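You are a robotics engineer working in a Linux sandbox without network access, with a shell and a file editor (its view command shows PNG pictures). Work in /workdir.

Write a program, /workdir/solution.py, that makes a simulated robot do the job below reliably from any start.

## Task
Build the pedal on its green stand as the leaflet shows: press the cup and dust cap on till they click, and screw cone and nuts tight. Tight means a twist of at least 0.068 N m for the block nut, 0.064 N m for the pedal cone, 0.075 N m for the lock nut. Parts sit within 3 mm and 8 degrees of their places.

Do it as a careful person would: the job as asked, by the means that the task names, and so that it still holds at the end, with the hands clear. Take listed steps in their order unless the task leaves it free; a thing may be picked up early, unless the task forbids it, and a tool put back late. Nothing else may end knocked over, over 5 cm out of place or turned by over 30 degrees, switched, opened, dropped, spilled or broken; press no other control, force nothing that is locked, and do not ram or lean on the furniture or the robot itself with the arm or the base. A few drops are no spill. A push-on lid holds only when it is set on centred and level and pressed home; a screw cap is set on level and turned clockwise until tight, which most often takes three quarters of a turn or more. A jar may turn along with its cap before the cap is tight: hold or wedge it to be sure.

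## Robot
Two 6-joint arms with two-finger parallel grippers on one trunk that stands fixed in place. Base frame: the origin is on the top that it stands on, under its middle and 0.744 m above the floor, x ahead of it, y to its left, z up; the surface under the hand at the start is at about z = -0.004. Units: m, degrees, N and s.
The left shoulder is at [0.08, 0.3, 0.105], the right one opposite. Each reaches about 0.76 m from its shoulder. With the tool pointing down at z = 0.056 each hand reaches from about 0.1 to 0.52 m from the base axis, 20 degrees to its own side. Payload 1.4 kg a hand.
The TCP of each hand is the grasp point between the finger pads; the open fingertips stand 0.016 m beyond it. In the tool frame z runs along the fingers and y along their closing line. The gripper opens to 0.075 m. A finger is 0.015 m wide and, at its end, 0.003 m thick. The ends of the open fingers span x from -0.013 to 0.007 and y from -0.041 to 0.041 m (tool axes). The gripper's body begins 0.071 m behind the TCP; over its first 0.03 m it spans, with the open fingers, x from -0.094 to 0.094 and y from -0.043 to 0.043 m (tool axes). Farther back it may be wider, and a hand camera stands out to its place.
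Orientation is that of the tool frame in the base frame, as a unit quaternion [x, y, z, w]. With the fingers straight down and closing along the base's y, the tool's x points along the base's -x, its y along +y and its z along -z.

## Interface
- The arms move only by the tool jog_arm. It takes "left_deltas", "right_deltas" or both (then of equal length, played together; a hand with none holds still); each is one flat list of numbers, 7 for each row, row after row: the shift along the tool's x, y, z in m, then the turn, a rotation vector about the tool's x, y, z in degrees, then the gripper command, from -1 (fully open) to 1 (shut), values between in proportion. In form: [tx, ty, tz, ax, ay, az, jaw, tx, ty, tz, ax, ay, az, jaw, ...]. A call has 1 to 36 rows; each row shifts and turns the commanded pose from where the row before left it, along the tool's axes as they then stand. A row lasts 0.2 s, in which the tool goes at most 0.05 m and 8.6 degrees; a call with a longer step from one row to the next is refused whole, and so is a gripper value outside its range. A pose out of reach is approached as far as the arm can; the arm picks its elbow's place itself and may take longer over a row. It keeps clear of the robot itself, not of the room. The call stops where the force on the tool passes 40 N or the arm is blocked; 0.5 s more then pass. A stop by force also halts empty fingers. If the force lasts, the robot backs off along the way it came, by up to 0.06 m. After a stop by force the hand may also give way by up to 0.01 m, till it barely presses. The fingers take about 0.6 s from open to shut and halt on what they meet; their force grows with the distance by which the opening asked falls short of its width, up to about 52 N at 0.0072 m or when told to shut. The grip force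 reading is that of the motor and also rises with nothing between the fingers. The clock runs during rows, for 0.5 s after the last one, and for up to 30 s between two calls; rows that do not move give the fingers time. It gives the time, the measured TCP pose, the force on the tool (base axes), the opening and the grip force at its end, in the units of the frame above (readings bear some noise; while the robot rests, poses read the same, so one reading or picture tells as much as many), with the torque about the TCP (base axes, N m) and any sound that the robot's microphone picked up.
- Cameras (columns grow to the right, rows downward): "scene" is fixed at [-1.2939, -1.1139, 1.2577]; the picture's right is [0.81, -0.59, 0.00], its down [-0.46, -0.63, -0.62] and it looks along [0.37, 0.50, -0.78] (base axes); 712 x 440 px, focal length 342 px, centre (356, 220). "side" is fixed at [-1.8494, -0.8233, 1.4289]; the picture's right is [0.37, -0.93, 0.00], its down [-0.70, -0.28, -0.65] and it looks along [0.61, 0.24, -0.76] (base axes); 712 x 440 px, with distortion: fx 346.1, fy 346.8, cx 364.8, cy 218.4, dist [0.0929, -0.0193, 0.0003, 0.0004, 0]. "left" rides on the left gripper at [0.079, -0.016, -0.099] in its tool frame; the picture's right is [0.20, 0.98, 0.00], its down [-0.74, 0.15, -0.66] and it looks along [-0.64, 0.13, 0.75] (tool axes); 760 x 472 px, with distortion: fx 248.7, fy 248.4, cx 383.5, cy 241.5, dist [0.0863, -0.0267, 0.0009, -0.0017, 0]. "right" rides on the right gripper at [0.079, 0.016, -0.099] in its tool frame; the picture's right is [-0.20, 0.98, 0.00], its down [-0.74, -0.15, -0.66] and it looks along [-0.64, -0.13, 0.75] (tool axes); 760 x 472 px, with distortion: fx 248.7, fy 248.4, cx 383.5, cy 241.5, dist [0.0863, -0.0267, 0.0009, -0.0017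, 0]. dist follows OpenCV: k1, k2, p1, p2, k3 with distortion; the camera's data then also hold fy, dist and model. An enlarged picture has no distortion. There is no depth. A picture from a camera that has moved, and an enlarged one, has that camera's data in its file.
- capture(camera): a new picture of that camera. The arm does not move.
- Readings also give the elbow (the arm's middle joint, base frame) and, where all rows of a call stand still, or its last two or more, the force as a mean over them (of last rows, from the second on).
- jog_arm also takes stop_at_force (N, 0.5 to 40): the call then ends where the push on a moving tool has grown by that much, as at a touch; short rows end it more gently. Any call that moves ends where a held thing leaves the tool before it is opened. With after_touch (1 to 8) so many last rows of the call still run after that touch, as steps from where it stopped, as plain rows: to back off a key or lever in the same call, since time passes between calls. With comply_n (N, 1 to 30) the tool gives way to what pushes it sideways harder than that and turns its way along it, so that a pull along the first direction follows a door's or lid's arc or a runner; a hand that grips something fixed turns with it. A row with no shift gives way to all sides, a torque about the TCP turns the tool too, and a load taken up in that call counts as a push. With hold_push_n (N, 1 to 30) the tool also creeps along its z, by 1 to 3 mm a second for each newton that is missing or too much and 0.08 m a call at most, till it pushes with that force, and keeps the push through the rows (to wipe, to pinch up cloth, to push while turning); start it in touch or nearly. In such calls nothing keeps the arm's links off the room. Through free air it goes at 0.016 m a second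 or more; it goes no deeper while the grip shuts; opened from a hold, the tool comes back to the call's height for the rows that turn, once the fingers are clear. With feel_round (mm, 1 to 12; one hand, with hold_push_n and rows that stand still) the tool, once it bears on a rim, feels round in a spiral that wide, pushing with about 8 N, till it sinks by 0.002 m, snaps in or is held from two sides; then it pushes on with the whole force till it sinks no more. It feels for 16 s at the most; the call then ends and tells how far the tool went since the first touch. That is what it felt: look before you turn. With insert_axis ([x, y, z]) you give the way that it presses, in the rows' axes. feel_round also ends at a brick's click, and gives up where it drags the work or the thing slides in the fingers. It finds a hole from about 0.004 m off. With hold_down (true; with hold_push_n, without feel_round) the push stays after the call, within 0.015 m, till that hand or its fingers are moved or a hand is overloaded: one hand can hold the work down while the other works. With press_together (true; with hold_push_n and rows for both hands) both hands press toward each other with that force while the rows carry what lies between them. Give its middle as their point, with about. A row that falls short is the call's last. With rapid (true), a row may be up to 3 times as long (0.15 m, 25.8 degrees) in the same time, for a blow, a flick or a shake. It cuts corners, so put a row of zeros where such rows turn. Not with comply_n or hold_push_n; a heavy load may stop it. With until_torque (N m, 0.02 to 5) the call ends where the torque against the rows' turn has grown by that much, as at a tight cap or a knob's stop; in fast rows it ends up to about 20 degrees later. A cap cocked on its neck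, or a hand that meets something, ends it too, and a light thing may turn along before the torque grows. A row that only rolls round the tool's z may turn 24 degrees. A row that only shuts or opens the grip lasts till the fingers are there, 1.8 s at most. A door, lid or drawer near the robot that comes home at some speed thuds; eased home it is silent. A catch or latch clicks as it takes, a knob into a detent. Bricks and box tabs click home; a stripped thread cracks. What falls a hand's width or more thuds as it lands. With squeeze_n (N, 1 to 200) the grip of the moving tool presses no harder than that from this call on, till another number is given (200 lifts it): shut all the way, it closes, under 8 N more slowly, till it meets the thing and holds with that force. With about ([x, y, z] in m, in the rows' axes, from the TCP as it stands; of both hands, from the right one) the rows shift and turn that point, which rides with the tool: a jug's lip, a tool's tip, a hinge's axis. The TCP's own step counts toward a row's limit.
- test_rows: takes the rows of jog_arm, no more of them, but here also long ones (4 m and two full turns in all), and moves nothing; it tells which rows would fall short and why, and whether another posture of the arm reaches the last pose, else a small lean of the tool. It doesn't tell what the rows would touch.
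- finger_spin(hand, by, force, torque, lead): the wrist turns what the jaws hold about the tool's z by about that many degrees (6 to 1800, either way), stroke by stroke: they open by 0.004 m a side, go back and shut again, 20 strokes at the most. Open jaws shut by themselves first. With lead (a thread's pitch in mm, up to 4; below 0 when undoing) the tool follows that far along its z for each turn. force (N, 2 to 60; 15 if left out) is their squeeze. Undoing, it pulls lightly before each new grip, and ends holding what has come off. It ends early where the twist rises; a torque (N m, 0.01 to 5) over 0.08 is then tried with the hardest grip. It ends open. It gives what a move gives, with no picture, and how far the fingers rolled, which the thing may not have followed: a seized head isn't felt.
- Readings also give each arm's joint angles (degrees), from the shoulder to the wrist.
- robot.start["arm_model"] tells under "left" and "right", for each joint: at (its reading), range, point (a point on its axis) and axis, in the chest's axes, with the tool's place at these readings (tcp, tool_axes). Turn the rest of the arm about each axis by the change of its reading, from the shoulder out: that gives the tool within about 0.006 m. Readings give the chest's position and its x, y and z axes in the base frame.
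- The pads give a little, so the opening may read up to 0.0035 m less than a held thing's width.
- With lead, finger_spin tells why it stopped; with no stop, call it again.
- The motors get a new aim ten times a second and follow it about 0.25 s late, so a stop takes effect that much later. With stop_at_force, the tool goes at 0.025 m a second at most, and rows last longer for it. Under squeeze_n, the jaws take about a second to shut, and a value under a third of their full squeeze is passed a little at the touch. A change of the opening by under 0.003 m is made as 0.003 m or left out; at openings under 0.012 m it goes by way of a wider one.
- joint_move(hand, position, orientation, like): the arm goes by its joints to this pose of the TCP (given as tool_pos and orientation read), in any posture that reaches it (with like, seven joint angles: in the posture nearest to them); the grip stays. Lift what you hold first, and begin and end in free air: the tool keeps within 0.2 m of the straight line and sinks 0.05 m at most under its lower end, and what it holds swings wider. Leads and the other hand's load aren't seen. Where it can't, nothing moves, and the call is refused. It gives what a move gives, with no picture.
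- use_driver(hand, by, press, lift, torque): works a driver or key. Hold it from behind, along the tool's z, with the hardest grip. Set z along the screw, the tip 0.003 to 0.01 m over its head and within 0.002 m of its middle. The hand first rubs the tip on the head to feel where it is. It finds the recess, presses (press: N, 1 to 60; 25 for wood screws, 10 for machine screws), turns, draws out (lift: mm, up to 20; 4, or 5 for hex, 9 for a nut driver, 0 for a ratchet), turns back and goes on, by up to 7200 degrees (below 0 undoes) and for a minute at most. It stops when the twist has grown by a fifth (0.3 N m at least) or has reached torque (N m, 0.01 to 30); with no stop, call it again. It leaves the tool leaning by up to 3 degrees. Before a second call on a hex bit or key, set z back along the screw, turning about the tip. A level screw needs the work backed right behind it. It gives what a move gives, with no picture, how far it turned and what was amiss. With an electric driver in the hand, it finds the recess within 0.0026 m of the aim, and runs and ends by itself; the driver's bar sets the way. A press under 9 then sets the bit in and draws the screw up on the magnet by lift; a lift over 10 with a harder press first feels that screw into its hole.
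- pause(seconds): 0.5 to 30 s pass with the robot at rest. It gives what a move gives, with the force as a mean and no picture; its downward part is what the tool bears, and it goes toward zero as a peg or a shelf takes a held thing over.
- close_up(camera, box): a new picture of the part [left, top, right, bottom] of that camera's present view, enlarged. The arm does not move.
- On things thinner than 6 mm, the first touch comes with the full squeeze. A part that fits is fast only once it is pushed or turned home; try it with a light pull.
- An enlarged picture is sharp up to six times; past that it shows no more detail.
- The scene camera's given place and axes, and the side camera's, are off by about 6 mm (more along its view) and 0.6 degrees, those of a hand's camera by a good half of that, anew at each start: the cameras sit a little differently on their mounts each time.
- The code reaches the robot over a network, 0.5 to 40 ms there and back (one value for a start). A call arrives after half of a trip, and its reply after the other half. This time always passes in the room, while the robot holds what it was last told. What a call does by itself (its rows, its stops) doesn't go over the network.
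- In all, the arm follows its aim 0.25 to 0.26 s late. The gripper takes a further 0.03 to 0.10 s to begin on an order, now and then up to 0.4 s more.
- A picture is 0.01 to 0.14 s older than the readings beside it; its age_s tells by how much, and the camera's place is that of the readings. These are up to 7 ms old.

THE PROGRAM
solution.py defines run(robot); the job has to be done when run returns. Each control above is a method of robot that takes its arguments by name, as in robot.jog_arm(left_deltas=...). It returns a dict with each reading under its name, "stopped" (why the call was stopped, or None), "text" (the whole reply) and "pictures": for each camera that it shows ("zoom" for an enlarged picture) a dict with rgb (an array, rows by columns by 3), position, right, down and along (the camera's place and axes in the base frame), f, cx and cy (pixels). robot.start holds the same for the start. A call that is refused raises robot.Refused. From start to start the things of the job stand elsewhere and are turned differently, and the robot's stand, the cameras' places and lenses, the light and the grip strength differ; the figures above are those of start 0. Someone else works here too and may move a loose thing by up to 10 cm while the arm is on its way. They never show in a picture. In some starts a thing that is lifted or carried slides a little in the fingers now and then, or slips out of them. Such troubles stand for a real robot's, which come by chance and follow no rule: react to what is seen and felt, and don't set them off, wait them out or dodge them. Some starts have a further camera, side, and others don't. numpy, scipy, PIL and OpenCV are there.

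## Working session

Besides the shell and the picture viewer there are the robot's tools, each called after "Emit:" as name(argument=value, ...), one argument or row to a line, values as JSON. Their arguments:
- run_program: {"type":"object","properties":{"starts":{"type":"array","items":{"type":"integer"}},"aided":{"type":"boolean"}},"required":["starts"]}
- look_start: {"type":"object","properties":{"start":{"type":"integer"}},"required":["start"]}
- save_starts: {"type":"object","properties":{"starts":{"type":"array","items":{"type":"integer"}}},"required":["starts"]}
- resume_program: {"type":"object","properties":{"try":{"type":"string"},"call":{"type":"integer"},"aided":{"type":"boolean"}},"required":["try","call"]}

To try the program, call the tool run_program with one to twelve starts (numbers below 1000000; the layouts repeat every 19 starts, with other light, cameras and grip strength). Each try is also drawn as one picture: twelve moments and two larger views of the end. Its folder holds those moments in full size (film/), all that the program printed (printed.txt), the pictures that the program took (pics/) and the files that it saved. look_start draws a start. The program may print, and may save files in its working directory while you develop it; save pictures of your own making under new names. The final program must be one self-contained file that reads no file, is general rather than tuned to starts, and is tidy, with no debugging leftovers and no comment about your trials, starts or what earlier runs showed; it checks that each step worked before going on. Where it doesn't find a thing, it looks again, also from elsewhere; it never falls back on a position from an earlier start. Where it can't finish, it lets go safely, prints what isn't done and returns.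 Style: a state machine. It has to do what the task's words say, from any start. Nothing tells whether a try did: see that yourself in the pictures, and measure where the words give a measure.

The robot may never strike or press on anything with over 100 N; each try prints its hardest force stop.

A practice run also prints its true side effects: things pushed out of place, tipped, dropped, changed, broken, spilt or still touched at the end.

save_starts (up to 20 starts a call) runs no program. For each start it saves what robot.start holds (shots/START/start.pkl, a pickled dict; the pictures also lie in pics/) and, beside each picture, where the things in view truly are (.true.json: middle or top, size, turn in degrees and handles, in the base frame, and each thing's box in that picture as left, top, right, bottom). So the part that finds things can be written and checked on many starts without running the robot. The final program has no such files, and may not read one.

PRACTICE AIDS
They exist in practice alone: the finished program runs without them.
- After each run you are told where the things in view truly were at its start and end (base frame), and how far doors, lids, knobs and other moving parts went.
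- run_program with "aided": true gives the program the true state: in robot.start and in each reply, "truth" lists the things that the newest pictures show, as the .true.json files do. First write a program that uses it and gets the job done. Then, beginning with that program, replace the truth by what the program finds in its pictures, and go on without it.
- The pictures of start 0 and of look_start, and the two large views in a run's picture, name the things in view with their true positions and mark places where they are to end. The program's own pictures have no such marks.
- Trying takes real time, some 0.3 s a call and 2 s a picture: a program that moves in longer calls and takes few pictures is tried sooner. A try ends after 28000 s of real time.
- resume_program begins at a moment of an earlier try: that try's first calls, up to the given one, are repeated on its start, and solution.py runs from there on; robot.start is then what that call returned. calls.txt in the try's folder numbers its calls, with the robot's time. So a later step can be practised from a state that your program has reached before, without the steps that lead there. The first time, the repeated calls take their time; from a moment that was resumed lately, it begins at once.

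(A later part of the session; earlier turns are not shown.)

```bash
cd /workdir && cat src/f_arm.py src/g_find.py
```

```text
from e_kin import *


# ---------------------------------------------------------------- one arm

class Setback(Exception):
    """A step that did not work out and may be tried again."""


class Arm:
    """Moves one arm to true poses, in spite of its friction and of the flaws in its readings."""
    WIDEST = 75 * MM
    HIGH = np.array([0, -20, 80, 85, 90, 0]) * DEG
    PARKED = np.array([18, -20, 80, 85, 90, 0]) * DEG
    STEP_SCATTER = np.array([0.12, 0.25, 0.25, 0.15, 0.15, 0.15]) * DEG
    SLACK = spread(0.7 * MM, 0.12 * DEG)
    STIFFNESS = np.array([80, 80, 80, 10, 10, 10])
    LIMIT_MARGIN = 2 * DEG

    def __init__(self, robot, side):
        self.robot, self.side = robot, side
        self.outward = 1 if side == "left" else -1
        self.told = self.drawn = self.real = Linkage(robot.start, side)
        self.sightings = []
        self.slack = np.zeros(6)
        self.travelled = 0.0
        self.lag = np.outer([-1, 1], [0.35, 0.6, 0.8, 0.9, 0.65, 0.65]) * DEG
        self.opening = self.WIDEST
        self.part = None
        self._take(robot.start)
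        self.aim, self.adrift = self.angles, True
        self.lens = robot.start["pictures"][side]
        self.told_eye = apply(inverse(self.hand), self.lens["position"])
        axes = Rotation.from_matrix(np.transpose([self.lens[k] for k in ("right", "down", "along")])).as_matrix()
        self.mount = pose(np.array([79, -16 * self.outward, -99]) * MM, self.hand[:3, :3].T @ axes)
        self.links = [Shape(50).lathe([(radius, -radius), (radius, norm(link) / MM + radius)])
                      for radius, link in zip(LINK_RADII, np.diff(self.told.points[1:5], axis=0))]

    def _take(self, reply):
        self.reply = reply
        self.angles = self.told.read(reply, self.side)
        self.width = reply[self.side + "_gripper_width"]

    # where it is

    @property
    def hand(self):
        return nudged(self.real.forward(self.angles), self.slack)

    @property
    def foot(self):
        return self.real.points[0]

    def reach(self, hand, seed=None):
        """The motor angles for a true pose of the hand, or None."""
        if seed is None:
            seed = np.array([0, 20, 85, 45, 90, 0]) * DEG
            wrist = apply(hand, np.array([-44, 0, -166]) * MM)
            seed[0] = wrap(heading(self.real.forward(seed)[:3, 3] - self.foot) - heading(wrist - self.foot))
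            seed[5] = -heading(self.real.forward(seed)[:3, :3].T @ hand[:3, 0])
        angles = self.real.solve(nudged(hand, -self.slack), seed)
        return angles if self.real.margin(angles) > self.LIMIT_MARGIN else None

    def hand_bodies(self, hand, width):
        fingers = [(shape, hand @ pose(EY * side * width / 2)) for side, shape in FINGERS.items()]
        return [*fingers, (PALM, hand), (CAMERA_CASE, hand @ self.mount)]

    def load(self, hand):
        return [(self.part.shape, hand @ self.part.frame)] if self.part else []

    def link_bodies(self, angles):
        points = self.real.chain(angles)[1]
        return [(shape, pose(a, upright(b - a))) for shape, a, b in zip(self.links, points[1:], points[2:])]

    def bodies(self):
        return self.hand_bodies(self.hand, self.width) + self.load(self.hand) + self.link_bodies(self.angles)

    def learn(self, angles, camera, information):
        """Takes in where the camera truly is at these motor angles; information is that of its pose."""
        to_hand = lever((camera @ inverse(self.mount))[:3, 3] - camera[:3, 3])
        covariance = to_hand @ np.linalg.inv(information + np.eye(6)) @ to_hand.T + self.SLACK
        self.sightings.append((angles, camera, covariance))
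        self.recalibrate()

    def recalibrate(self):
        self.real = self.drawn.calibrated([(angles, camera @ inverse(self.mount), covariance)
                                           for angles, camera, covariance in self.sightings])
        self.slack = np.zeros(6)

    # moving

    def command(self, aims, openings=None, **options):
        """Sends the motors through aims, a row or more for each. Tells why the call stopped early, if it did."""
        rows, most = [], np.array([48 * MM, 8.3 * DEG]) * (3 if options.get("rapid") else 1)
        for aim, opening in zip(aims, [self.opening] * len(aims) if openings is None else openings):
            aim = np.clip(aim, self.told.limits[:, 0] + 0.5 * DEG, self.told.limits[:, 1] - 0.5 * DEG)
            for count in itertools.count(1):
                frames = [self.told.forward(angles) for angles in np.linspace(self.aim, aim, count + 1)]
                steps = np.array([difference(inverse(a) @ b, HERE) for a, b in zip(frames, frames[1:])])
                if (np.linalg.norm(steps.reshape(-1, 2, 3), axis=2) < most).all():
                    break
            jaw = np.clip(1 - 2 * opening / self.WIDEST, -1, 1)
            rows += [[*step[:3], *step[3:] / DEG, jaw] for step in steps]
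            self.travelled += sweep(aim - self.aim) + 0.1 * MM
            self.aim, self.opening = aim, opening
        for first in range(0, len(rows), 36):
            deltas = {self.side + "_deltas": np.ravel(rows[first:first + 36]).tolist()}
            self._take(self.robot.jog_arm(**deltas, **options))
            if self.reply["stopped"]:
                self.aim, self.adrift = self.angles, True
                return self.reply["stopped"]
        return None

    def leading(self, path):
        """Aims that lead each joint along path by the lag that its friction causes, and each joint's last way."""
        aims, way = [], np.zeros(6)
        for before, angles in zip([self.angles, *path], path):
            way = np.clip(way + (angles - before) / (0.04 * DEG), -1, 1)
            aims.append(angles + (self.lag[0] * (1 - way) + self.lag[1] * (1 + way)) / 2)
        return aims, way

    def drive(self, path, free=True):
        """Goes through the motor angles of path; in free air it learns the joints' lag from where it ends."""
        aims, way = self.leading(path)
        brisk = sweep(path[-1] - [self.angles, *path][-2]) > 15 * MM
        stopped = self.command(aims + aims[-1:] * (3 if brisk and free else 1))
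        if stopped:
            raise Setback(f"the {self.side} arm was stopped: {stopped}")
        lag = self.aim - self.angles
        for joint in np.nonzero(free & (np.abs(way) == 1) & (np.abs(lag) < 2.2 * DEG))[0]:
            row = int(way[joint] > 0)
            self.lag[row, joint] += np.clip(0.2 * (lag[joint] - self.lag[row, joint]), -0.07 * DEG, 0.07 * DEG)

    def line(self, start, end, seed, pace):
        """Motor angles that take the hand straight from start to end by pace a row, or None."""
        twist, path = difference(end, start), []
        count = int(max(norm(twist[:3]), 0.15 * norm(twist[3:])) / pace) + 1
        for k in range(1, count + 1):
            path.append(self.reach(nudged(start, twist * k / count), path[-1] if path else seed))
            if path[-1] is None:
                return None
        return path

    def glide(self, hand, pace=10 * MM, free=True):
        path = self.line(self.hand, hand, self.angles, pace)
        if path is None:
            raise Setback(f"the {self.side} arm cannot reach")
        self.drive(path, free)

    def nudge(self, hand, point, weights, free=True):
        """One small move toward a pose, by those joints that spoil least with their scatter at the point."""
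        carry = weights @ lever(point - self.hand[:3, 3])
        error, effects = carry @ difference(hand, self.hand), carry @ self.real.jacobian(self.angles)[1]
        choices = []
        for used in itertools.product((0, 1), repeat=6):
            columns = effects * used
            step = np.linalg.solve(columns.T @ columns + 1e-5 * np.eye(6), columns.T @ error)
            if any(used):
                choices.append((norm(columns @ step - error) ** 2 + norm(columns * self.STEP_SCATTER) ** 2, step))
        self.drive([self.angles + min(choices, key=lambda choice: choice[0])[1]], free)

    def miss(self, hand, point, weights):
        return norm(weights @ lever(point - self.hand[:3, 3]) @ difference(hand, self.hand))

    def settle(self, hand, point, weights, tolerance, tries=6):
        for _ in range(tries):
            if self.miss(hand, point, weights) < tolerance:
                break
            self.nudge(hand, point, weights)

    def rest(self):
        self._take(self.robot.pause(seconds=0.5))

    def let_go(self, opening):
        """Eases the joints, so that the hand does not spring aside, and opens the fingers."""
        eased = self.leading([self.angles])[0][0]
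        self.command([eased] * 3, [self.opening, opening, opening])

    def take_bearings(self):
        """In free air, makes the robot's commanded pose agree with the aim that is kept here."""
        frame = self.told.forward(self.aim)
        self._take(self.robot.joint_move(hand=self.side, position=frame[:3, 3].tolist(),
                                         orientation=Rotation.from_matrix(frame[:3, :3]).as_quat().tolist(),
                                         like=np.insert(self.aim / DEG, 2, 0).tolist()))
        self.adrift = False

    def set_opening(self, opening, **options):
        self.command([self.aim] * 2, [opening] * 2, **options)

    # seeing

    def camera(self, hand=None, blockers=()):
        hand = self.hand if hand is None else hand
        return Camera(self.lens, hand @ self.mount, [*self.hand_bodies(hand, self.width)[:3], *blockers])

    def _picture(self, points, border):
        if points is None:
            return self.robot.capture(camera=self.side)["pictures"][self.side]
        camera = self.camera()
        pixels = np.clip(camera.project(points), 0, camera.size)
        low, high = pixels.min(axis=0), pixels.max(axis=0)
        size = camera.size * np.clip(((high - low + 2 * border) / camera.size).max(), 1 / 6, 0.7)
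        corner = np.clip((low + high - size) / 2, 0, camera.size - size)
        return self.robot.close_up(camera=self.side, box=[int(v) for v in (*corner, *(corner + size))])["pictures"]["zoom"]

    def look(self, points=None, blockers=(), border=12):
        """A picture with the arm at rest, enlarged around the points if any are given."""
        for _ in range(3):
            picture = self._picture(points, border)
            if norm(apply(self.told.forward(self.angles), self.told_eye) - picture["position"]) < 0.6 * MM:
                break
            trace("   crept", (apply(self.told.forward(self.angles), self.told_eye) - picture["position"]) / MM)  # DEV
            self.rest()
        camera = self.camera(blockers=blockers)
        return View(picture, camera.frame, camera.blockers)
from f_arm import *


# ---------------------------------------------------------------- finding things in pictures

def on_level(view, pixels, height):
    """Where the rays through the pixels come down to a height; far away for those that do not."""
    rays = view.rays(pixels)
    return view.eye + rays * (height - view.eye[2]) / np.minimum(rays[:, 2:], -0.01)


def camera_doubt(view, frame, shift, turn):
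    """The covariance that a doubt about the camera's pose gives to a frame in its view."""
    carry = lever(frame[:3, 3] - view.eye)
    return carry @ spread(shift, turn) @ carry.T


def best_fit(view, bodies, guesses, reach, doubt, tries=3, middle=None):
    """Slides each guessed frame over the picture by up to reach pixels, and fits the likeliest places."""
    middle = bodies[0][0].middle if middle is None else middle
    pixels = max(shape.radius for shape, _ in bodies) * view.focal[0] / norm(apply(guesses[0], middle) - view.eye)
    cell = int(np.clip(round(pixels / 35), 2, 4))
    places = [(score, guess, swung(view, guess, apply(guess, middle), shift)) for guess in guesses
              for score, shift in view.slide(placed(bodies, guess), reach, cell, tries)]
    places.sort(key=lambda place: -place[0])
    fits = [fit_edges([view], bodies, frame, doubt(guess), guess, (2.5 * cell, 2 * cell, 4, 3, 2))
            for _, guess, frame in places[:tries]]
    best = max(fits, key=lambda fit: fit.merit, default=Fit(guesses[0]))
    if best.score == 0:
        return best
    loosened = fit_edges([view], bodies, best.frame, doubt(best.expected), best.expected, (7 * cell, 4 * cell, 2 * cell, 4, 2))
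    return max(best, loosened, key=lambda fit: fit.merit)


def find_stand(view):
    """The best fit of the stand to the greenest patches of a picture whose camera is placed in the base frame."""
    green = cv2.medianBlur(view.tone[..., 2] - 0.3 * view.tone[..., 1], 5)
    usual, most = np.percentile(green, [80, 99.9])
    best = Fit(HERE)
    for share in (0.5, 0.7, 0.3):
        mask = (green > usual + share * (most - usual)).astype(np.uint8)
        mask = cv2.morphologyEx(mask, cv2.MORPH_CLOSE, np.ones((7, 7), np.uint8))
        _, _, stats, centres = cv2.connectedComponentsWithStats(mask)
        for area, centre in zip(stats[1:, cv2.CC_STAT_AREA], centres[1:]):
            spot = on_level(view, centre, 25 * MM)[0]
            distance = norm(spot - view.eye)
            if norm(spot) < 0.7 and 0.0015 < area * (distance / view.focal[0]) ** 2 < 0.06 and best.score < 0.55:
                guesses = [pose(view.eye + scale * (spot - view.eye) - 20 * MM * EZ, rotation(EZ * yaw * DEG))
                           for scale in (0.86, 0.93, 1, 1.07, 1.15) for yaw in range(0, 180, 12)]
                fit = best_fit(view, [(STAND, HERE)], guesses, 24, lambda f: camera_doubt(view, f, 40 * MM, 8 * DEG), 8)
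                if fit.score > best.score and view.sees(apply(fit.frame, STAND.points)).mean() > 0.6:
                    best = fit
    return best


def find_leaflet(views):
    """The best fit of the leaflet's bright sheet on either long side of the board."""
    low, high = LEAFLET_SHEET * MM
    share = np.linspace(-0.9, 0.9, 8)
    across, up = np.r_[share, share, [-1] * 8, [1] * 8], np.r_[[-1] * 8, [1] * 8, share, share]
    rims = [np.c_[across * 0.21 * scale, (low + high + np.outer(up * scale, high - low)) / 2] for scale in (0.94, 1.06)]
    depths = np.arange(0.17, 0.35, 0.008)
    spots = np.array(list(itertools.product(np.arange(-0.3, 0.3, 0.008), [*depths, *-depths], [TABLE_LEVEL])))
    guesses = []
    for side, yaw in itertools.product((-1, 1), np.arange(-24, 25, 3) * DEG):
        axes, places = rotation(EZ * (yaw + (side < 0) * np.pi)), spots[spots[:, 1] * side > 0]
        contrast = np.zeros(len(places))
        for view in views:
            inner, outer = (view.project((places[:, None] + rim @ axes.T).reshape(-1, 3)) for rim in rims)
            shown = (view.inside(inner) & view.inside(outer)).reshape(len(places), -1)
            inner, outer = (view.sample(view.tone[..., 0], p.reshape(len(places), -1, 2)) for p in (inner, outer))
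            contrast += (np.clip(inner - outer, -0.4, 0.4) * shown).sum(axis=1)
        guesses.append((contrast.max(), pose(places[contrast.argmax()], axes)))
    frame = max(guesses, key=lambda guess: guess[0])[1]
    return fit_edges(views, [(LEAFLET, HERE)], frame, spread(np.array([15, 15, 2]) * MM, np.array([0.3, 0.3, 4]) * DEG))


def find_mount(arm):
    """Where the camera sits on the hand, from its pictures of the fingers at several openings."""
    normal, pull, count = np.linalg.inv(spread(4 * MM, 0.05 * DEG)), np.zeros(6), 0
    for opening in np.array([16, 30, 48, 75]) * MM:
        arm.set_opening(opening)
        hand, fingers = arm.hand, arm.hand_bodies(HERE, arm.width)[:2]
        view = arm.look(np.vstack([apply(hand @ own, shape.points) for shape, own in fingers]), border=8)
        view.frame, view.blockers = arm.mount, []
        guesses = [pose(along * MM * arm.mount[:3, 2]) for along in (-6, -3, 0, 3, 6)]
        guesses = [pose(guess[:3, 3] + swung(view, HERE, np.zeros(3), shift)[:3, 3]) for guess in guesses
                   for _, shift in view.slide(placed(fingers, guess), 0.08 * view.focal[0], 3)]
        fit = max((fit_edges([view], fingers, guess, spread(20 * MM, 0.05 * DEG), HERE, (12, 8, 5, 3, 2))
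                   for guess in guesses), key=lambda fit: fit.score)
        trace("  mount", opening, round(fit.score, 2), (fit.frame[:3, 3] / MM).round(2))  # DEV
        if fit.score > 0.45:
            normal, pull, count = normal + fit.info, pull + fit.info @ difference(fit.frame, HERE), count + 1
    return inverse(nudged(HERE, np.linalg.solve(normal, pull))) @ arm.mount if count > 1 else None
```

```bash
cd /workdir && cat src/h_cell.py src/i_gauge.py
```

```text
from g_find import *


# ---------------------------------------------------------------- the workplace

class Cell:
    """Both arms and all that they must keep clear of. Poses are in the board's frame, whose origin is under the stand."""
    BERTH = 20 * MM
    STAND_POINTS = np.array([(0, 0, 165), (55, 40, 19), (55, -40, 19), (-55, 40, 19), (-55, -40, 19)]) * MM
    POSTURE_RANGE = (-25, -30, 40, 10, 45, -100), (100, 60, 140, 85, 135, 100)

    def __init__(self, robot):
        self.arms = [Arm(robot, "left"), Arm(robot, "right")]
        self.base = None
        self.fixtures = [(TABLE, HERE), (BOARD, HERE), (STAND, HERE)]
        self.parts = []
        self.random = np.random.default_rng(0)
        self.postures = self.random.uniform(*self.POSTURE_RANGE, (12000, 6)) * DEG
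        self._cameras = {}

    def other(self, arm):
        return self.arms[arm is self.arms[0]]

    def things(self, without=()):
        return self.fixtures + [(part.shape, part.frame) for part in self.parts
                                if part.frame is not None and part.holder is None and part not in without]

    def room(self, arm, angles, enough, also=()):
        """The room, up to enough, that an arm has to the known things, and over the height of any loose thing."""
        frame, links = arm.real.forward(angles), arm.link_bodies(angles)
        hand = arm.hand_bodies(frame, arm.width) + arm.load(frame)
        obstacles = [*self.things(), *self.other(arm).bodies(), *also]
        return np.array([clearance(hand, [*obstacles, links[0]], 2 * clearance(links, obstacles, enough / 2)),
                         clearance(hand, [(CLUTTER, HERE)], enough)])

    def passable(self, arm, route):
        ends = [(angles, self.room(arm, angles, self.BERTH)) for angles in (route[0], route[-1])]
        for start, end in zip(route, route[1:]):
            between = np.linspace(start, end, int(sweep(end - start) / (15 * MM)) + 2)[1:]
            for angles in self.random.permutation(between):
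                needed = np.min([room - 2 * MM + 0.06 * sweep(angles - at) for at, room in ends], axis=0)
                if (self.room(arm, angles, self.BERTH) < np.minimum(needed, self.BERTH)).any():
                    return False
        return True

    def routes(self, arm, goal):
        """Ways through joint space from where the arm is to goal, the shorter ones first."""
        def raised(angles, share):
            return angles + share * np.r_[0, (arm.HIGH - angles)[1:]]

        for first, second in ((0, 0), (0.25, 0), (0, 0.25), (0.25, 0.25), (0.6, 0.25), (0.25, 0.6), (0.6, 0.6), (1, 1)):
            yield [arm.angles, raised(arm.angles, first), raised(goal, second), goal]
        for _ in range(150):
            stops = [raised(end, self.random.random()) + self.random.normal(0, 10 * DEG, 6) for end in (arm.angles, goal)]
            if all(arm.real.margin(angles) > arm.LIMIT_MARGIN for angles in stops):
                yield [arm.angles, *stops, goal]

    def go_to_any(self, arm, goals):
        """Takes the arm to the first of a few goals to which there is a free way, and tells whether there was one."""
        for goal in itertools.islice(goals, 6):
            for route in self.routes(arm, goal):
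                if self.passable(arm, route):
                    if arm.adrift:
                        arm.take_bearings()
                    arm.slack = np.zeros(6)
                    arm.drive([angles for start, end in zip(route, route[1:])
                               for angles in np.linspace(start, end, int(sweep(end - start) / (45 * MM)) + 2)[1:]])
                    return True
        return False

    def travel(self, arm, goal):
        if not self.go_to_any(arm, [goal]):
            raise Setback(f"the {arm.side} arm has no free way")

    def viewpoints(self, arm, points, cost, blockers, berth=1.5 * BERTH, also=()):
        """Free postures from which the arm's camera sees the points, by the cost of the camera's offset from them."""
        if arm not in self._cameras:
            self._cameras[arm] = np.array([arm.real.forward(angles) @ arm.mount for angles in self.postures])
        cameras = self._cameras[arm]
        offsets = cameras[:, :3, 3] - np.mean(points, axis=0)
        x, y, z = np.einsum("ijk,ij->ki", cameras[:, :3, :3], -offsets)
        ahead = np.nonzero((np.abs(x) < 0.75 * z) & (y > -0.7 * z) & (y < 0.1 * z))[0]
        for angles in self.postures[ahead[np.argsort(cost(offsets[ahead], self.postures[ahead]))]]:
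            if arm.camera(arm.real.forward(angles), blockers).sees(points, 15).all() \
                    and self.room(arm, angles, berth, also).min() >= berth:
                yield angles

    def look(self, arm, points=None, without=(), **options):
        """A picture in which all but the shapes and parts in without count as standing in the way."""
        blockers = [body for body in self.things(without) + self.other(arm).bodies() if body[0] not in without]
        return arm.look(points, blockers, **options)

    # getting to know the place

    def raise_arms(self):
        for arm in self.arms:
            if arm.command([np.r_[max(arm.angles[0], 0), arm.HIGH[1:]]]):
                raise Setback(f"the {arm.side} arm cannot rise")
            arm.take_bearings()

    def glances(self, arm):
        """Pictures from high up, turning farther toward the middle each time."""
        for swing, roll in ((15, -45), (40, 0), (45, -40), (70, 0), (10, 0)):
            arm.drive([arm.HIGH + np.array([swing, 0, 0, 0, 0, roll]) * DEG])
            yield arm.look()

    def find_board(self):
        """Sets the board's frame, with y toward the leaflet, and places both arms in it."""
        half_turn, board = pose(axes=rotation(EZ * np.pi)), None
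        for arm in self.arms:
            seen = []
            for view in self.glances(arm):
                fit = find_stand(view)
                if fit.score > 0.48:
                    stand = fit_edges([view], [(STAND, HERE), (BOARD, HERE)], fit.frame, spread(20 * MM, 6 * DEG)).frame
                    board = levelled(stand) if board is None else board
                    stand = stand if stand[:3, 0] @ board[:3, 0] > 0 else stand @ half_turn
                    seen.append((arm.angles, view.moved(inverse(stand))))
                if len(seen) == 2:
                    break
            if not seen:
                raise Setback(f"the {arm.side} camera does not find the stand")
            if arm is self.arms[0]:
                leaflet = find_leaflet([view for _, view in seen])
                if leaflet.score < 0.4:
                    raise Setback("the leaflet is not found")
                turn = HERE if leaflet.frame[1, 3] > 0 else half_turn
                board, seen = board @ turn, [(angles, view.moved(turn)) for angles, view in seen]
                self.base = inverse(board)
                self.fixtures[3:] = [(LEAFLET, turn @ leaflet.frame), (WALL, HERE), (POLE, self.base)]
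            arm.drawn, arm.sightings = arm.told.bent(np.zeros((7, 6)), self.base), []
            for angles, view in seen:
                arm.learn(angles, view.frame, np.linalg.inv(spread(3 * MM, 0.4 * DEG)))
            arm.drive([arm.PARKED])

    def sight_stand(self, arm, reach):
        """A picture of the stand, which may show up to the angle reach off its place, and the stand's fit in it."""
        built = [part for part in self.parts if part.step and part.kind in (BLOCK, PLATE)]
        view = self.look(arm, STAND.corners, [STAND, BOARD, TABLE, *built], border=reach * arm.lens["f"])
        guesses = [turned(HERE, unit(STAND.middle - view.eye) * roll, STAND.middle) for roll in np.linspace(-reach, reach, 5)]
        bodies = [(STAND, HERE), *((part.shape, part.frame) for part in built)]
        fit = best_fit(view, bodies, guesses, reach * view.focal[0], lambda f: spread(50 * MM, 20 * DEG))
        trace("  sight", view.n, arm.side, round(fit.score, 2), (difference(inverse(fit.frame) @ arm.hand, arm.hand) / np.repeat([MM, DEG], 3)).round(1))  # DEV
        return view, fit

    def follow_stand(self, arm):
        """Looks whether the stand has slid on the board, and takes the frame of all poses along with it."""
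        def cost(offsets, postures):
            known = np.min([np.linalg.norm(postures - angles, axis=1) for angles, _, _ in arm.sightings], axis=0)
            return 8 * np.abs(np.linalg.norm(offsets, axis=1) - 0.25) + known + 0.35 * np.linalg.norm(postures - arm.angles, axis=1)

        if self.go_to_any(arm, self.viewpoints(arm, self.STAND_POINTS, cost, self.fixtures[3:] + self.other(arm).bodies())):
            fit = self.sight_stand(arm, 5 * DEG)[1]
            moved = pose(apply(fit.frame, 0.1 * EZ) * (1, 1, 0), levelled(fit.frame)[:3, :3])
            trace("  stand moved", difference(moved, HERE) / np.repeat([MM, DEG], 3))  # DEV
            if fit.score > 0.42 and norm(difference(moved, HERE) / np.repeat([2.5 * MM, 0.7 * DEG], 3)) > 1:
                self.move_frame(inverse(moved))

    def move_frame(self, change):
        self.fixtures = [(shape, frame if shape is STAND else change @ frame) for shape, frame in self.fixtures]
        for part in self.parts:
            if part.frame is not None and not (part.step or part.holder):
                part.frame = change @ part.frame
        for arm in self.arms:
            arm.drawn = arm.drawn.bent(np.zeros((7, 6)), change)
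            arm.sightings = [(angles, change @ camera, covariance) for angles, camera, covariance in arm.sightings]
            arm.recalibrate()
        self._cameras.clear()

    def calibrate(self, arm):
        """Views the stand from postures that differ as much as they can."""
        def cost(offsets, postures):
            novelty = np.min([np.linalg.norm(postures - angles, axis=1) for angles, _, _ in arm.sightings], axis=0)
            away = np.linalg.norm(postures - arm.angles, axis=1)
            return 8 * np.abs(np.linalg.norm(offsets, axis=1) - distance) - np.minimum(novelty, 1.2) + 0.35 * away

        for distance in np.r_[0.36, 0.33, 0.3, [0.25] * 8]:
            berth = self.BERTH * np.interp(len(arm.sightings), (2, 6), (3.5, 1.5))
            blockers = self.fixtures[3:] + self.other(arm).bodies()
            if self.go_to_any(arm, self.viewpoints(arm, self.STAND_POINTS, cost, blockers, berth)):
                view, fit = self.sight_stand(arm, np.interp(len(arm.sightings), (2, 6), (7, 3)) * DEG)
                if fit.score > 0.48:
                    arm.learn(arm.angles, inverse(fit.frame) @ view.frame, lever(-view.eye).T @ fit.info @ lever(-view.eye))
        mount = find_mount(arm)
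        if len(arm.sightings) < 9 or mount is None:
            raise Setback(f"the {arm.side} arm's camera has not seen enough")
        arm.mount = mount
        arm.recalibrate()
        del self._cameras[arm]

    def park(self, arm):
        if sweep(arm.angles - arm.PARKED) > 50 * MM:
            self.travel(arm, arm.PARKED)
from h_cell import *


# ---------------------------------------------------------------- measuring

class Gauge:
    """A Kalman filter over the slack of both arms and the pose of one part, fed with close pictures."""
    SLACK = spread(1.5 * MM, 0.35 * DEG)
    PLAY = 0.09 * DEG
    JITTER = spread(0.06 * MM, 0.02 * DEG)
    TIPS = np.array([(0, 0, 165), (-26, 0, 148), (26, 0, 148), (-26, 0, 122), (26, 0, 122)]) * MM

    def __init__(self, cell):
        self.cell = cell
        self.covariance = block_diag(self.SLACK, self.SLACK, self.SLACK)
        self.marks = {arm: -np.inf for arm in cell.arms}
        self.part = self.doubt = None

    def _slot(self, arm):
        return slice(0, 6) if arm is self.cell.arms[0] else slice(6, 12)

    def _carried(self, arm, frame):
        """How the state moves a frame that rides with an arm's hand."""
        rows = np.zeros((6, 18))
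        if arm:
            rows[:, self._slot(arm)] = lever(frame[:3, 3] - arm.hand[:3, 3])
        return rows

    def _catch_up(self, part):
        """Allows for the arms' moves since the last picture, and for a new part or a new doubt about it."""
        if part and (part is not self.part or part.doubt is not self.doubt):
            self.covariance = block_diag(self.covariance[:12, :12], part.doubt)
        self.part = part
        for arm in self.cell.arms:
            slot, kept = self._slot(arm), np.exp((self.marks[arm] - arm.travelled) / (250 * MM))
            play = arm.real.jacobian(arm.angles)[1] * self.PLAY * (kept < 1)
            self.covariance[slot] *= kept
            self.covariance[:, slot] *= kept
            self.covariance[slot, slot] += (1 - kept ** 2) * self.SLACK + play @ play.T + self.JITTER
            self.marks[arm] = arm.travelled

    def _observe(self, arm, view, bodies, guesses, rows, anchor, least):
        """Fits bodies at one of the guessed frames, which the state moves as rows tell, and takes a good fit in."""
        rows, view.frame = rows - self._carried(arm, guesses[0]), arm.hand @ arm.mount
        doubt = rows @ self.covariance @ rows.T + self.JITTER / 10
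        carry = lever(guesses[0][:3, :3] @ anchor)[:3]
        reach = 3 * np.sqrt(np.linalg.eigvalsh(carry @ doubt @ carry.T)[-1]) / norm(apply(guesses[0], anchor) - view.eye)
        fit = best_fit(view, bodies, guesses, min(6 + reach * view.focal[0], 150), lambda _: doubt, 3, anchor)
        if fit.score < least or fit.count < 12:
            return None
        gain = self.covariance @ rows.T @ np.linalg.inv(doubt)
        change = gain @ difference(fit.frame, fit.expected)
        self.covariance = self.covariance - gain @ (doubt - np.linalg.inv(np.linalg.inv(doubt) + fit.info)) @ gain.T
        for each in self.cell.arms:
            each.slack = each.slack + change[self._slot(each)]
        if self.part:
            self.part.frame = nudged(self.part.frame, change[12:]) @ inverse(guesses[0]) @ fit.expected
            self.part.doubt = self.doubt = self.covariance[12:, 12:].copy()
        self.told = "%.2f/%d %s" % (fit.score, fit.count, (carry @ difference(fit.frame, fit.expected) / MM).round(1))  # DEV
        return fit

    def _blockers(self, without):
        hands = [body for arm in self.cell.arms for body in arm.hand_bodies(arm.hand, arm.width)[:3]]
        return hands + [(part.shape, part.place) for part in self.cell.parts if part.frame is not None and part not in without]

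    def _see_pedal(self, arm, view):
        built = [part for part in self.cell.parts if part.step and part.kind in (PLATE, CUP) and part is not self.part]
        bodies = [(STAND, HERE), *((part.shape, part.frame) for part in built)]
        view.blockers, view.ranging = self._blockers(built), abs(unit(view.eye[:2])[1]) > 0.5
        self.told = None  # DEV
        fit = self._observe(arm, view, bodies, [HERE], np.zeros((6, 18)), self.TIPS.mean(axis=0), 0.35)
        trace("   pedal", view.n, arm.side, self.told)  # DEV
        return fit

    def _see_part(self, arm, view, variations=(HERE,)):
        part = self.part
        view.blockers = [(STAND, HERE), *self._blockers([part])]
        view.ranging = part.shape.radius > 15 * MM or not (part.holder or part.step)
        rows = self._carried(part.holder, part.place)
        rows[:, 12:] = np.kron(np.eye(2), part.holder.hand[:3, :3] if part.holder else np.eye(3))
        self.told = None  # DEV
        fit = self._observe(arm, view, [(part.shape, HERE)], [part.place @ each for each in variations], rows,
                            part.shape.middle, 0.36)
        trace("   part ", view.n, arm.side, self.told)  # DEV
        return fit

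    def inspect(self, arm, part, variations=(HERE,)):
        """Improves a part's pose with one arm's camera, and tells whether the part shows there."""
        self._catch_up(part)
        corners = apply(part.place, part.shape.corners)
        reach = (3 * MM + 3 * np.sqrt(part.doubt[0, 0])) / norm(corners.mean(axis=0) - arm.camera().eye)
        return bool(self._see_part(arm, arm.look(corners, border=reach * arm.lens["f"]), variations))

    def measure(self, part, arms, variations=(HERE,)):
        """Improves the pose of a part on or over the pedal, and tells with which arms' cameras it shows."""
        self._catch_up(part)
        corners = apply(part.place, part.shape.corners[part.shape.corners[:, 2] < 30 * MM])
        views = {arm: arm.look(np.vstack([corners, self.TIPS]), border=10) for arm in arms}
        seen = []
        for arm in sorted(arms, key=lambda arm: arm is part.holder):
            if arm is not part.holder:
                self._see_pedal(arm, views[arm])
            if self._see_part(arm, views[arm], variations):
                seen.append(arm)
            if arm is part.holder:
                self._see_pedal(arm, views[arm])
        trace("  at", part.place[:3, 3] / MM, "lean", part.place[:2, 2] / DEG, "yaw", round(heading(part.place[:3, 0]) / DEG, 1), "in hand", part.frame[:3, 3] / MM, part.frame[:3, 2].round(3))  # DEV
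        return seen

    def teach(self, arm):
        """Lets an arm's linkage take over what is known of its slack."""
        hand, carry, slot = arm.hand, lever(arm.camera().eye - arm.hand[:3, 3]), self._slot(arm)
        arm.learn(arm.angles, hand @ arm.mount, np.linalg.inv(carry @ self.covariance[slot, slot] @ carry.T))
        arm.slack = difference(hand, arm.real.forward(arm.angles))
```

```bash
cd /workdir && cat src/j_plan.py src/k_skill.py
```

```text
from i_gauge import *


# ---------------------------------------------------------------- choosing grips

PAD = np.array([1.1, 0, 10.6]) * MM
TIP_CORNERS = np.array([(-4.3, 0, 16), (6.5, 0, 16)]) * MM
HOVER = 22 * MM


@dataclass(eq=False)
class Grip:
    """A way to hold a part: its pose in the hand, and the band by which it is held."""
    frame: np.ndarray
    band: Band
    cost: float = 0.0

    @property
    def width(self):
        return self.band.width * MM

    def moved(self, by):
        return Grip(self.frame @ by, self.band, self.cost)

    def hand(self, place):
        return place @ inverse(self.frame)


@dataclass(eq=False)
class Descent:
    """A straight way down to a part's place, from the motor angles above."""
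    arm: Arm
    grip: Grip
    place: np.ndarray
    opening: float
    above: np.ndarray
    cost: float

    @property
    def yaw(self):
        return heading(self.place[:3, 0])


def grip_at(band, edge, lean, cost=0.0):
    """The grip whose fingertips reach to the height edge of a part, and lean by that angle from its axis."""
    axes = hand_axes(0, lean)
    reach = (TIP_CORNERS - PAD) @ axes[2]
    height = edge - (reach.min() if abs(lean) <= np.pi / 2 else reach.max())
    return Grip(inverse(pose((band.x * MM, 0, height) - axes @ PAD, axes)), band, cost)


def grips(kind, leans):
    for (rank, band), lean in itertools.product(enumerate(kind.bands), leans):
        edge = band.lowest if abs(lean) <= 90 else band.highest
        if edge is not None:
            yield grip_at(band, edge * MM, lean * DEG, 0.5 * rank + abs(lean - 35) * DEG)


def around(grip):
    """The opening at which the fingers pass around a part's corners."""
    return 1.1 * grip.width + 6.5 * MM


def turned_over(kind):
    return pose(2 * kind.shape.middle[2] * EZ, rotation(EX * np.pi))


def variants(kind, grip):
    """The grips that hold a part just as this one does, for all that can be told."""
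    turned_ones = [grip.moved(pose(axes=rotation(-EZ * turn * DEG))) for turn in grip.band.turns]
    return turned_ones + [each.moved(turned_over(kind)) for each in turned_ones if kind.reversible]


def upright_grip(kind, grip):
    """The same grip with a reversible part counted as standing the way up that suits the hand."""
    return grip.moved(turned_over(kind)) if kind.reversible and grip.frame[:3, 2] @ (0.5, 0, 1) > 0 else grip


class Planner:
    """Finds grips, and poses for them, that the arms reach with room to spare."""
    MARGIN = 4.5 * DEG
    LEANS = (35, 27, 42, 18, 50, 60, 70, 80, 90, 8, -5, -20)

    def __init__(self, cell):
        self.cell = cell

    def strain(self, arm, angles):
        """How awkward a posture is."""
        near_limit = max(0.0, 1 - arm.real.margin(angles) / (12 * DEG))
        return near_limit + 0.25 * (angles[4] - np.pi / 2) ** 2 + 0.15 * angles[5] ** 2 + max(0.0, 1 - angles[2])

    def crowding(self, arm, angles, hand, opening, without=()):
        """How close a posture comes to things, or None if it is too close."""
        bodies, links = arm.hand_bodies(hand, opening), arm.link_bodies(angles)
        things = self.cell.things(without)
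        floor, furniture, small = things[:2], self.cell.fixtures[3:], [things[2], *things[len(self.cell.fixtures):]]
        total = 0.0
        for mine, others, least, ample in ((bodies[:2], floor, 0, 1), (bodies[2:], floor + small, 8, 20),
                                           (bodies[:2], small, 0.8, 5), (bodies + links, furniture, 12, 30),
                                           (bodies, links[:1], 15, 30), (links[1:], floor + small, 12, 25)):
            room = clearance(mine, others, ample * MM) / MM
            if room < least:
                return None
            total += 0.5 * (ample - room) / (ample - least)
        return total

    def descent(self, arm, grip, place, opening, rises, without=()):
        """The way down to a place from the highest of rises (least, most) that the arm can make."""
        hand = grip.hand(place)
        angles, cost = arm.reach(hand), 0.0
        for rise in np.unique(np.r_[np.arange(0, rises[1], 12 * MM), rises]):
            higher = None if angles is None else arm.reach(shifted(hand, rise * EZ), angles)
            crowding = None if higher is None else self.crowding(arm, higher, shifted(hand, rise * EZ), opening, without)
            if crowding is None:
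                if rise <= rises[0]:
                    return None
                cost += 6 * (rises[1] - rise)
                break
            angles, cost = higher, max(cost, crowding + self.strain(arm, higher))
        return Descent(arm, grip, place, opening, angles, cost)

    def cheapest(self, arm, options, work_out, enough=3):
        """The best descent for the (grip, place) options, of which those with easy postures are tried first."""
        postures = [(arm.reach(grip.hand(place)), grip, place) for grip, place in options]
        postures = sorted((p for p in postures if p[0] is not None), key=lambda p: self.strain(arm, p[0]))
        found = filter(None, (work_out(grip, place) for _, grip, place in postures))
        return min(itertools.islice(found, enough), key=lambda descent: descent.cost, default=None)

    def picking(self, arm, part, grip):
        def work_out(variant, place):
            for spare in (22, 14, 8):
                descent = self.descent(arm, variant, place, grip.width + spare * MM, (35 * MM, 115 * MM), [part])
                if descent:
                    eye = (variant.hand(place) @ arm.mount)[:3, 3] + 20 * MM * EZ
                    unseen = hidden(apply(place, part.shape.corners), eye, self.cell.things([part])[2:], 0).mean()
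                    descent.cost += 2 * unseen + (22 - spare) / 20
                    return descent
            return None

        options = []
        for variant in variants(part.kind, grip):
            hand = variant.hand(part.frame)
            if abs(hand[2, 1]) < np.sin(9 * DEG) and hand[2, 2] < -np.cos(62 * DEG):
                options.append((variant, part.frame))
        return self.cheapest(arm, options, work_out)

    def placing(self, arm, step, grip):
        """The way down the step's rod or spindle, as far as the fingers can go along."""
        def work_out(_, place):
            for drop in np.arange(0, max(1, step.mouths[-1] - 3 - step.rest))[:16] * MM:
                lowest = shifted(place, drop * EZ)
                rise = step.mouths[0] * MM + HOVER - lowest[2, 3]
                descent = self.descent(arm, grip, lowest, grip.width + 5 * MM, (rise, rise))
                if descent or step.kind.height > 5 * MM:
                    return descent
            return None

        folds = step.kind.folds if step.kind in (BLOCK, PLATE) else 24
        return self.cheapest(arm, [(grip, step.frame(step.rest * MM, 2 * np.pi * k / folds)) for k in range(folds)], work_out)

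    def fixing(self, arm, part, step, grip, azimuth):
        """The way down to a part on the pedal for open fingers that lean toward azimuth."""
        place = step.frame(part.frame[2, 3], azimuth)
        rise = 178 * MM - apply(grip.hand(place), TIP_CORNERS)[:, 2].min()
        return self.descent(arm, grip, place, around(grip), (rise, rise), self.stack(step))

    def stack(self, step):
        """The parts that the fingertips come close to, by design, while they fix a part."""
        return [part for part in self.cell.parts if part.step and (part.step.x == step.x or part.kind is PLATE)]

    def pressing(self, part, step):
        found = []
        for arm, lean in itertools.product(self.cell.arms, np.array([12, 20, 28, 36, 45]) * DEG):
            grip = grip_at(step.hold, step.hold.lowest * MM, lean, 2 * lean)
            options = [(grip, step.frame(part.frame[2, 3], turn * DEG)) for turn in ALL_ROUND]
            found.append(self.cheapest(arm, options, lambda _, place: self.fixing(arm, part, step, grip, heading(place[:3, 0]))))
        return min(filter(None, found), key=lambda descent: descent.cost + descent.grip.cost, default=None)

    def turning(self, part, step):
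        """The best (descent to a nut, angle through which the hand can swing, half of it to either side)."""
        choices = []
        for arm, lean in itertools.product(self.cell.arms, np.array([14, 21, 28, 36, 45]) * DEG):
            grip, arc = grip_at(step.hold, step.hold.lowest * MM, lean), []
            for azimuth in heading(-arm.foot) + np.arange(-90, 91, 5) * DEG:
                angles, crowding = arm.reach(grip.hand(step.frame(part.frame[2, 3] + 2 * MM, azimuth))), None
                if arm.real.margin(angles) > self.MARGIN:
                    crowding = self.crowding(arm, angles, grip.hand(step.frame(None, azimuth)), around(grip), self.stack(step))
                arc = [] if crowding is None else [*arc, (azimuth, crowding + 0.3 * self.strain(arm, angles))]
                for first in range(len(arc) - 5):
                    span, worst = azimuth - arc[first][0], max(cost for _, cost in arc[first:])
                    choices.append((worst + 3 / span + 0.3 * lean, arm, grip, azimuth, span))
        for _, arm, grip, azimuth, span in sorted(choices, key=lambda choice: choice[0]):
            descent = self.fixing(arm, part, step, grip, azimuth - span / 2)
            if descent:
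                return descent, span
        return None, 0.0

    def direct(self, part, step):
        """The best descent to a part with a grip in which the same arm can also build it in."""
        best, least = None, np.inf
        for grip in sorted(grips(part.kind, self.LEANS), key=lambda grip: grip.cost):
            for arm in self.cell.arms if grip.cost + 0.6 < least else ():
                picking = self.picking(arm, part, grip)
                placing = picking and self.placing(arm, step, upright_grip(part.kind, picking.grip))
                if placing and grip.cost + picking.cost + placing.cost < least:
                    best, least = picking, grip.cost + picking.cost + placing.cost
        return best
from j_plan import *


# ---------------------------------------------------------------- handling parts

class Handler:
    """Picks parts up and threads them on, guided by both hand cameras."""
    AT_PART = np.diag([1, 1, 1, 0.02, 0.02, 0.02])

    def __init__(self, cell):
        self.cell = cell
        self.gauge = Gauge(cell)
        self.planner = Planner(cell)

    def pick(self, part, descent):
        arm, grip = descent.arm, descent.grip
        self.cell.park(self.cell.other(arm))
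        arm.set_opening(arm.WIDEST)
        self.cell.travel(arm, descent.above)
        if not self.gauge.inspect(arm, part):
            part.frame = None
            raise Setback(f"the {part.kind.name} is not where it was")
        arm.set_opening(descent.opening)
        rise = arm.hand[2, 3] - grip.hand(part.frame)[2, 3]
        clear = apply(part.frame, part.shape.corners)[:, 2].max() - apply(grip.hand(part.frame), TIP_CORNERS)[:, 2].min()
        for height, tolerance in ((clear + 8 * MM, 2 * MM), (2 * MM, 1.5 * MM)):
            goal = shifted(grip.hand(part.frame), min(height, rise) * EZ)
            arm.glide(goal)
            arm.settle(goal, apply(goal, PAD), self.AT_PART, tolerance)
            self.gauge.inspect(arm, part)
        for _ in range(3):
            goal = grip.hand(part.frame)
            if arm.miss(goal, apply(goal, PAD), self.AT_PART) < 0.8 * MM:
                break
            arm.settle(goal, apply(goal, PAD), self.AT_PART, 0.6 * MM)
            self.gauge.inspect(arm, part)
        self.grasp(arm, part, grip)
        self.check_hold(arm)
        start = arm.hand
        arm.glide(shifted(start, 14 * MM * EZ), 4 * MM, free=False)
        arm.glide(shifted(start, (rise - 3 * MM) * EZ), 15 * MM)
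        self.check_hold(arm)

    def grasp(self, arm, part, grip):
        frame = inverse(arm.hand) @ part.place
        arm.set_opening(0, squeeze_n=part.kind.squeeze)
        trace("  grasp", arm.side, difference(frame, grip.frame) / np.repeat([MM, DEG], 3), "width", arm.width, grip.width, arm.reply[arm.side + "_grip_force"])  # DEV
        if not -4 * MM < arm.width - grip.width < 2.5 * MM:
            raise Setback(f"the fingers missed the {part.kind.name}")
        frame = shifted(frame, -EY * apply(frame, apply(inverse(grip.frame), PAD))[1])
        part.frame, part.band = upright_grip(part.kind, Grip(frame, grip.band)).frame, grip.band
        part.holder, arm.part = arm, part
        part.doubt = self.slip(part, 1.0)

    def slip(self, part, size):
        """The doubt about a held part that may have slid and turned between the pads."""
        carry = lever(part.frame[:3, 3] - PAD)
        return carry @ spread(size * np.array([1, 0.3, 1]) * MM, size * np.array([1.2, 2, 1.2]) * DEG) @ carry.T

    def check_hold(self, arm):
        part = arm.part
        part.doubt = part.doubt + self.slip(part, 1.0)
        seen = self.gauge.inspect(arm, part)
        trace("  hold", seen, arm.width, part.frame[:3, 3] / MM, part.frame[:3, 2].round(3))  # DEV

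    def post_watcher(self, arm, places):
        """Brings the other arm to where it is clear of a part held at the places, and sees the first from aside."""
        watcher, middle = self.cell.other(arm), places[0][:3, 3]
        hands = [place @ inverse(arm.part.frame) for place in places]
        sight = unit((hands[0] @ arm.mount)[:2, 3] - middle[:2])
        worker = [body for hand in hands if arm.reach(hand) is not None
                  for body in arm.hand_bodies(hand, arm.width) + arm.link_bodies(arm.reach(hand))]

        def cost(offsets, postures):
            distance = np.linalg.norm(offsets, axis=1)
            return (5 * distance + 2.5 * (np.abs(unit(offsets[:, :2]) @ sight) - 0.35) ** 2
                    + 2 * (offsets[:, 2] / distance - 0.35) ** 2 + 0.05 * np.linalg.norm(postures - watcher.angles, axis=1))

        def full_cost(angles):
            camera = watcher.camera(watcher.real.forward(angles), self.cell.things()[2:] + worker[:7])
            points = visible_edges([(arm.part.shape, places[0])], camera.eye)[0]
            shown = camera.sees(points[points[:, 2] < middle[2] + 30 * MM]).mean()
            return cost(camera.eye[None] - middle, angles[None])[0] - 1.6 * min(shown, 0.55)

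        watcher.set_opening(watcher.WIDEST)
        points = middle + np.array([(0, 0, -16), (14, 0, 0), (-14, 0, 0), (0, 14, 0), (0, -14, 0), (0, 0, 20)]) * MM
        postures = self.cell.viewpoints(watcher, points, cost, self.cell.fixtures[3:] + worker[2:7], also=worker)
        return self.cell.go_to_any(watcher, sorted(itertools.islice(postures, 40), key=full_cost))

    def measure(self, arm, slip=0.25):
        arm.part.doubt = arm.part.doubt + self.slip(arm.part, slip)
        return self.gauge.measure(arm.part, self.cell.arms)

    def line_up(self, arm, place, weights, tolerance):
        """Brings the held part to a place in free air until the cameras see it there."""
        for _ in range(8):
            goal = place @ inverse(arm.part.frame)
            if norm(arm.part.place[:3, 3] - place[:3, 3]) > 4 * MM:
                arm.glide(goal, 5 * MM)
            arm.settle(goal, place[:3, 3], weights, 0.8 * tolerance)
            self.measure(arm)
            if arm.miss(place @ inverse(arm.part.frame), place[:3, 3], weights) < tolerance:
                break

    def carry_over(self, arm, step):
        """Takes the held part to just above its rod or the spindle."""
        descent = self.planner.placing(arm, step, Grip(arm.part.frame, arm.part.band))
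        if descent is None:
            raise Setback(f"the {step.kind.name} cannot be built in as it is held")
        self.cell.travel(arm, descent.above)
        self.post_watcher(arm, [step.frame((step.mouths[-1] + 3) * MM, descent.yaw), descent.place, arm.part.place])
        self.check_hold(arm)
        self.measure(arm)
        return descent

    def thread_on(self, arm, mouth, gaps):
        """Gets the held part past a mouth. The elbow alone makes the last move, so that it runs true."""
        part = arm.part
        hand, jacobian = arm.real.jacobian(arm.angles)
        way = lever(part.place[:3, 3] - hand[:3, 3]) @ jacobian[:, 2]
        weights = np.diag([1, 1, 0.3, 0.015, 0.015, 0.03 if part.kind is PLATE else 0.008])
        weights[:2, 2] = -way[:2] / way[2]
        for gap in gaps:
            self.line_up(arm, nudged(mouth, way * gap / way[2]), weights, max(0.15 * gap, 0.45 * MM))
        arm.drive([arm.angles + np.eye(6)[2] * (mouth[2, 3] - 4 * MM - part.place[2, 3]) / way[2]], free=False)
        for _ in range(6):
            trace("  entering")  # DEV
            self.measure(arm, 0.6)
            if part.place[2, 3] < mouth[2, 3] - 2 * MM:
                return True
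            place = shifted(mouth, -4 * MM * EZ)
            arm.nudge(place @ inverse(part.frame), place[:3, 3], self.AT_PART, free=False)
        return False

    def lower(self, arm, place):
        """Slides the held part down in stages, each of which presses only lightly on whatever stops it."""
        part = arm.part
        for stage in itertools.count():
            goal = shifted(place, max(0.0, part.place[2, 3] - place[2, 3] - min(8 + 6 * stage, 20) * MM) * EZ)
            arm.glide(goal @ inverse(part.frame), 4 * MM, free=False)
            if goal[2, 3] == place[2, 3] or part.place[2, 3] > goal[2, 3] + 4 * MM:
                return

    def put_on(self, arm, step):
        """Threads the held part on, slides it down as far as it goes and lets go of it."""
        part, descent = arm.part, self.carry_over(arm, step)
        for height in np.array(step.mouths) * MM:
            mouth, first = step.frame(height, descent.yaw), height == step.mouths[0] * MM
            if not first:
                self.lower(arm, shifted(mouth, 3 * MM * EZ))
            entered = self.thread_on(arm, mouth, np.array([8, 3] if first else [2]) * MM)
            trace("  entered", entered)  # DEV
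            if first and not entered:
                raise Setback(f"the {part.kind.name} does not go on")
        self.lower(arm, shifted(descent.place, -1 * MM * EZ))
        self.measure(arm)
        self.gauge.teach(arm)
        height = min(part.place[2, 3], step.rest * MM) if step.fixing is None else part.place[2, 3]
        part.frame, part.holder, arm.part = step.frame(height, heading(part.place[:3, 0])), None, None
        part.step, part.doubt = step, spread(np.array([0.6, 0.6, 2.5]) * MM, np.array([2, 2, 5]) * DEG)
        arm.let_go(arm.width + 8 * MM)
        self.withdraw(descent)
        trace("  released")  # DEV
        return self.gauge.measure(part, self.cell.arms, part.kind.spins(10 * DEG))

    def withdraw(self, descent):
        """Lifts the open fingers clear of the pedal."""
        arm = descent.arm
        tips = apply(arm.hand, TIP_CORNERS)[:, 2].min()
        for rise in np.arange(182 * MM - tips, 0, -4 * MM):
            path = arm.line(arm.hand, shifted(arm.hand, rise * EZ), arm.angles, 8 * MM)
            if path:
                arm.drive(path, free=False)
                return
```

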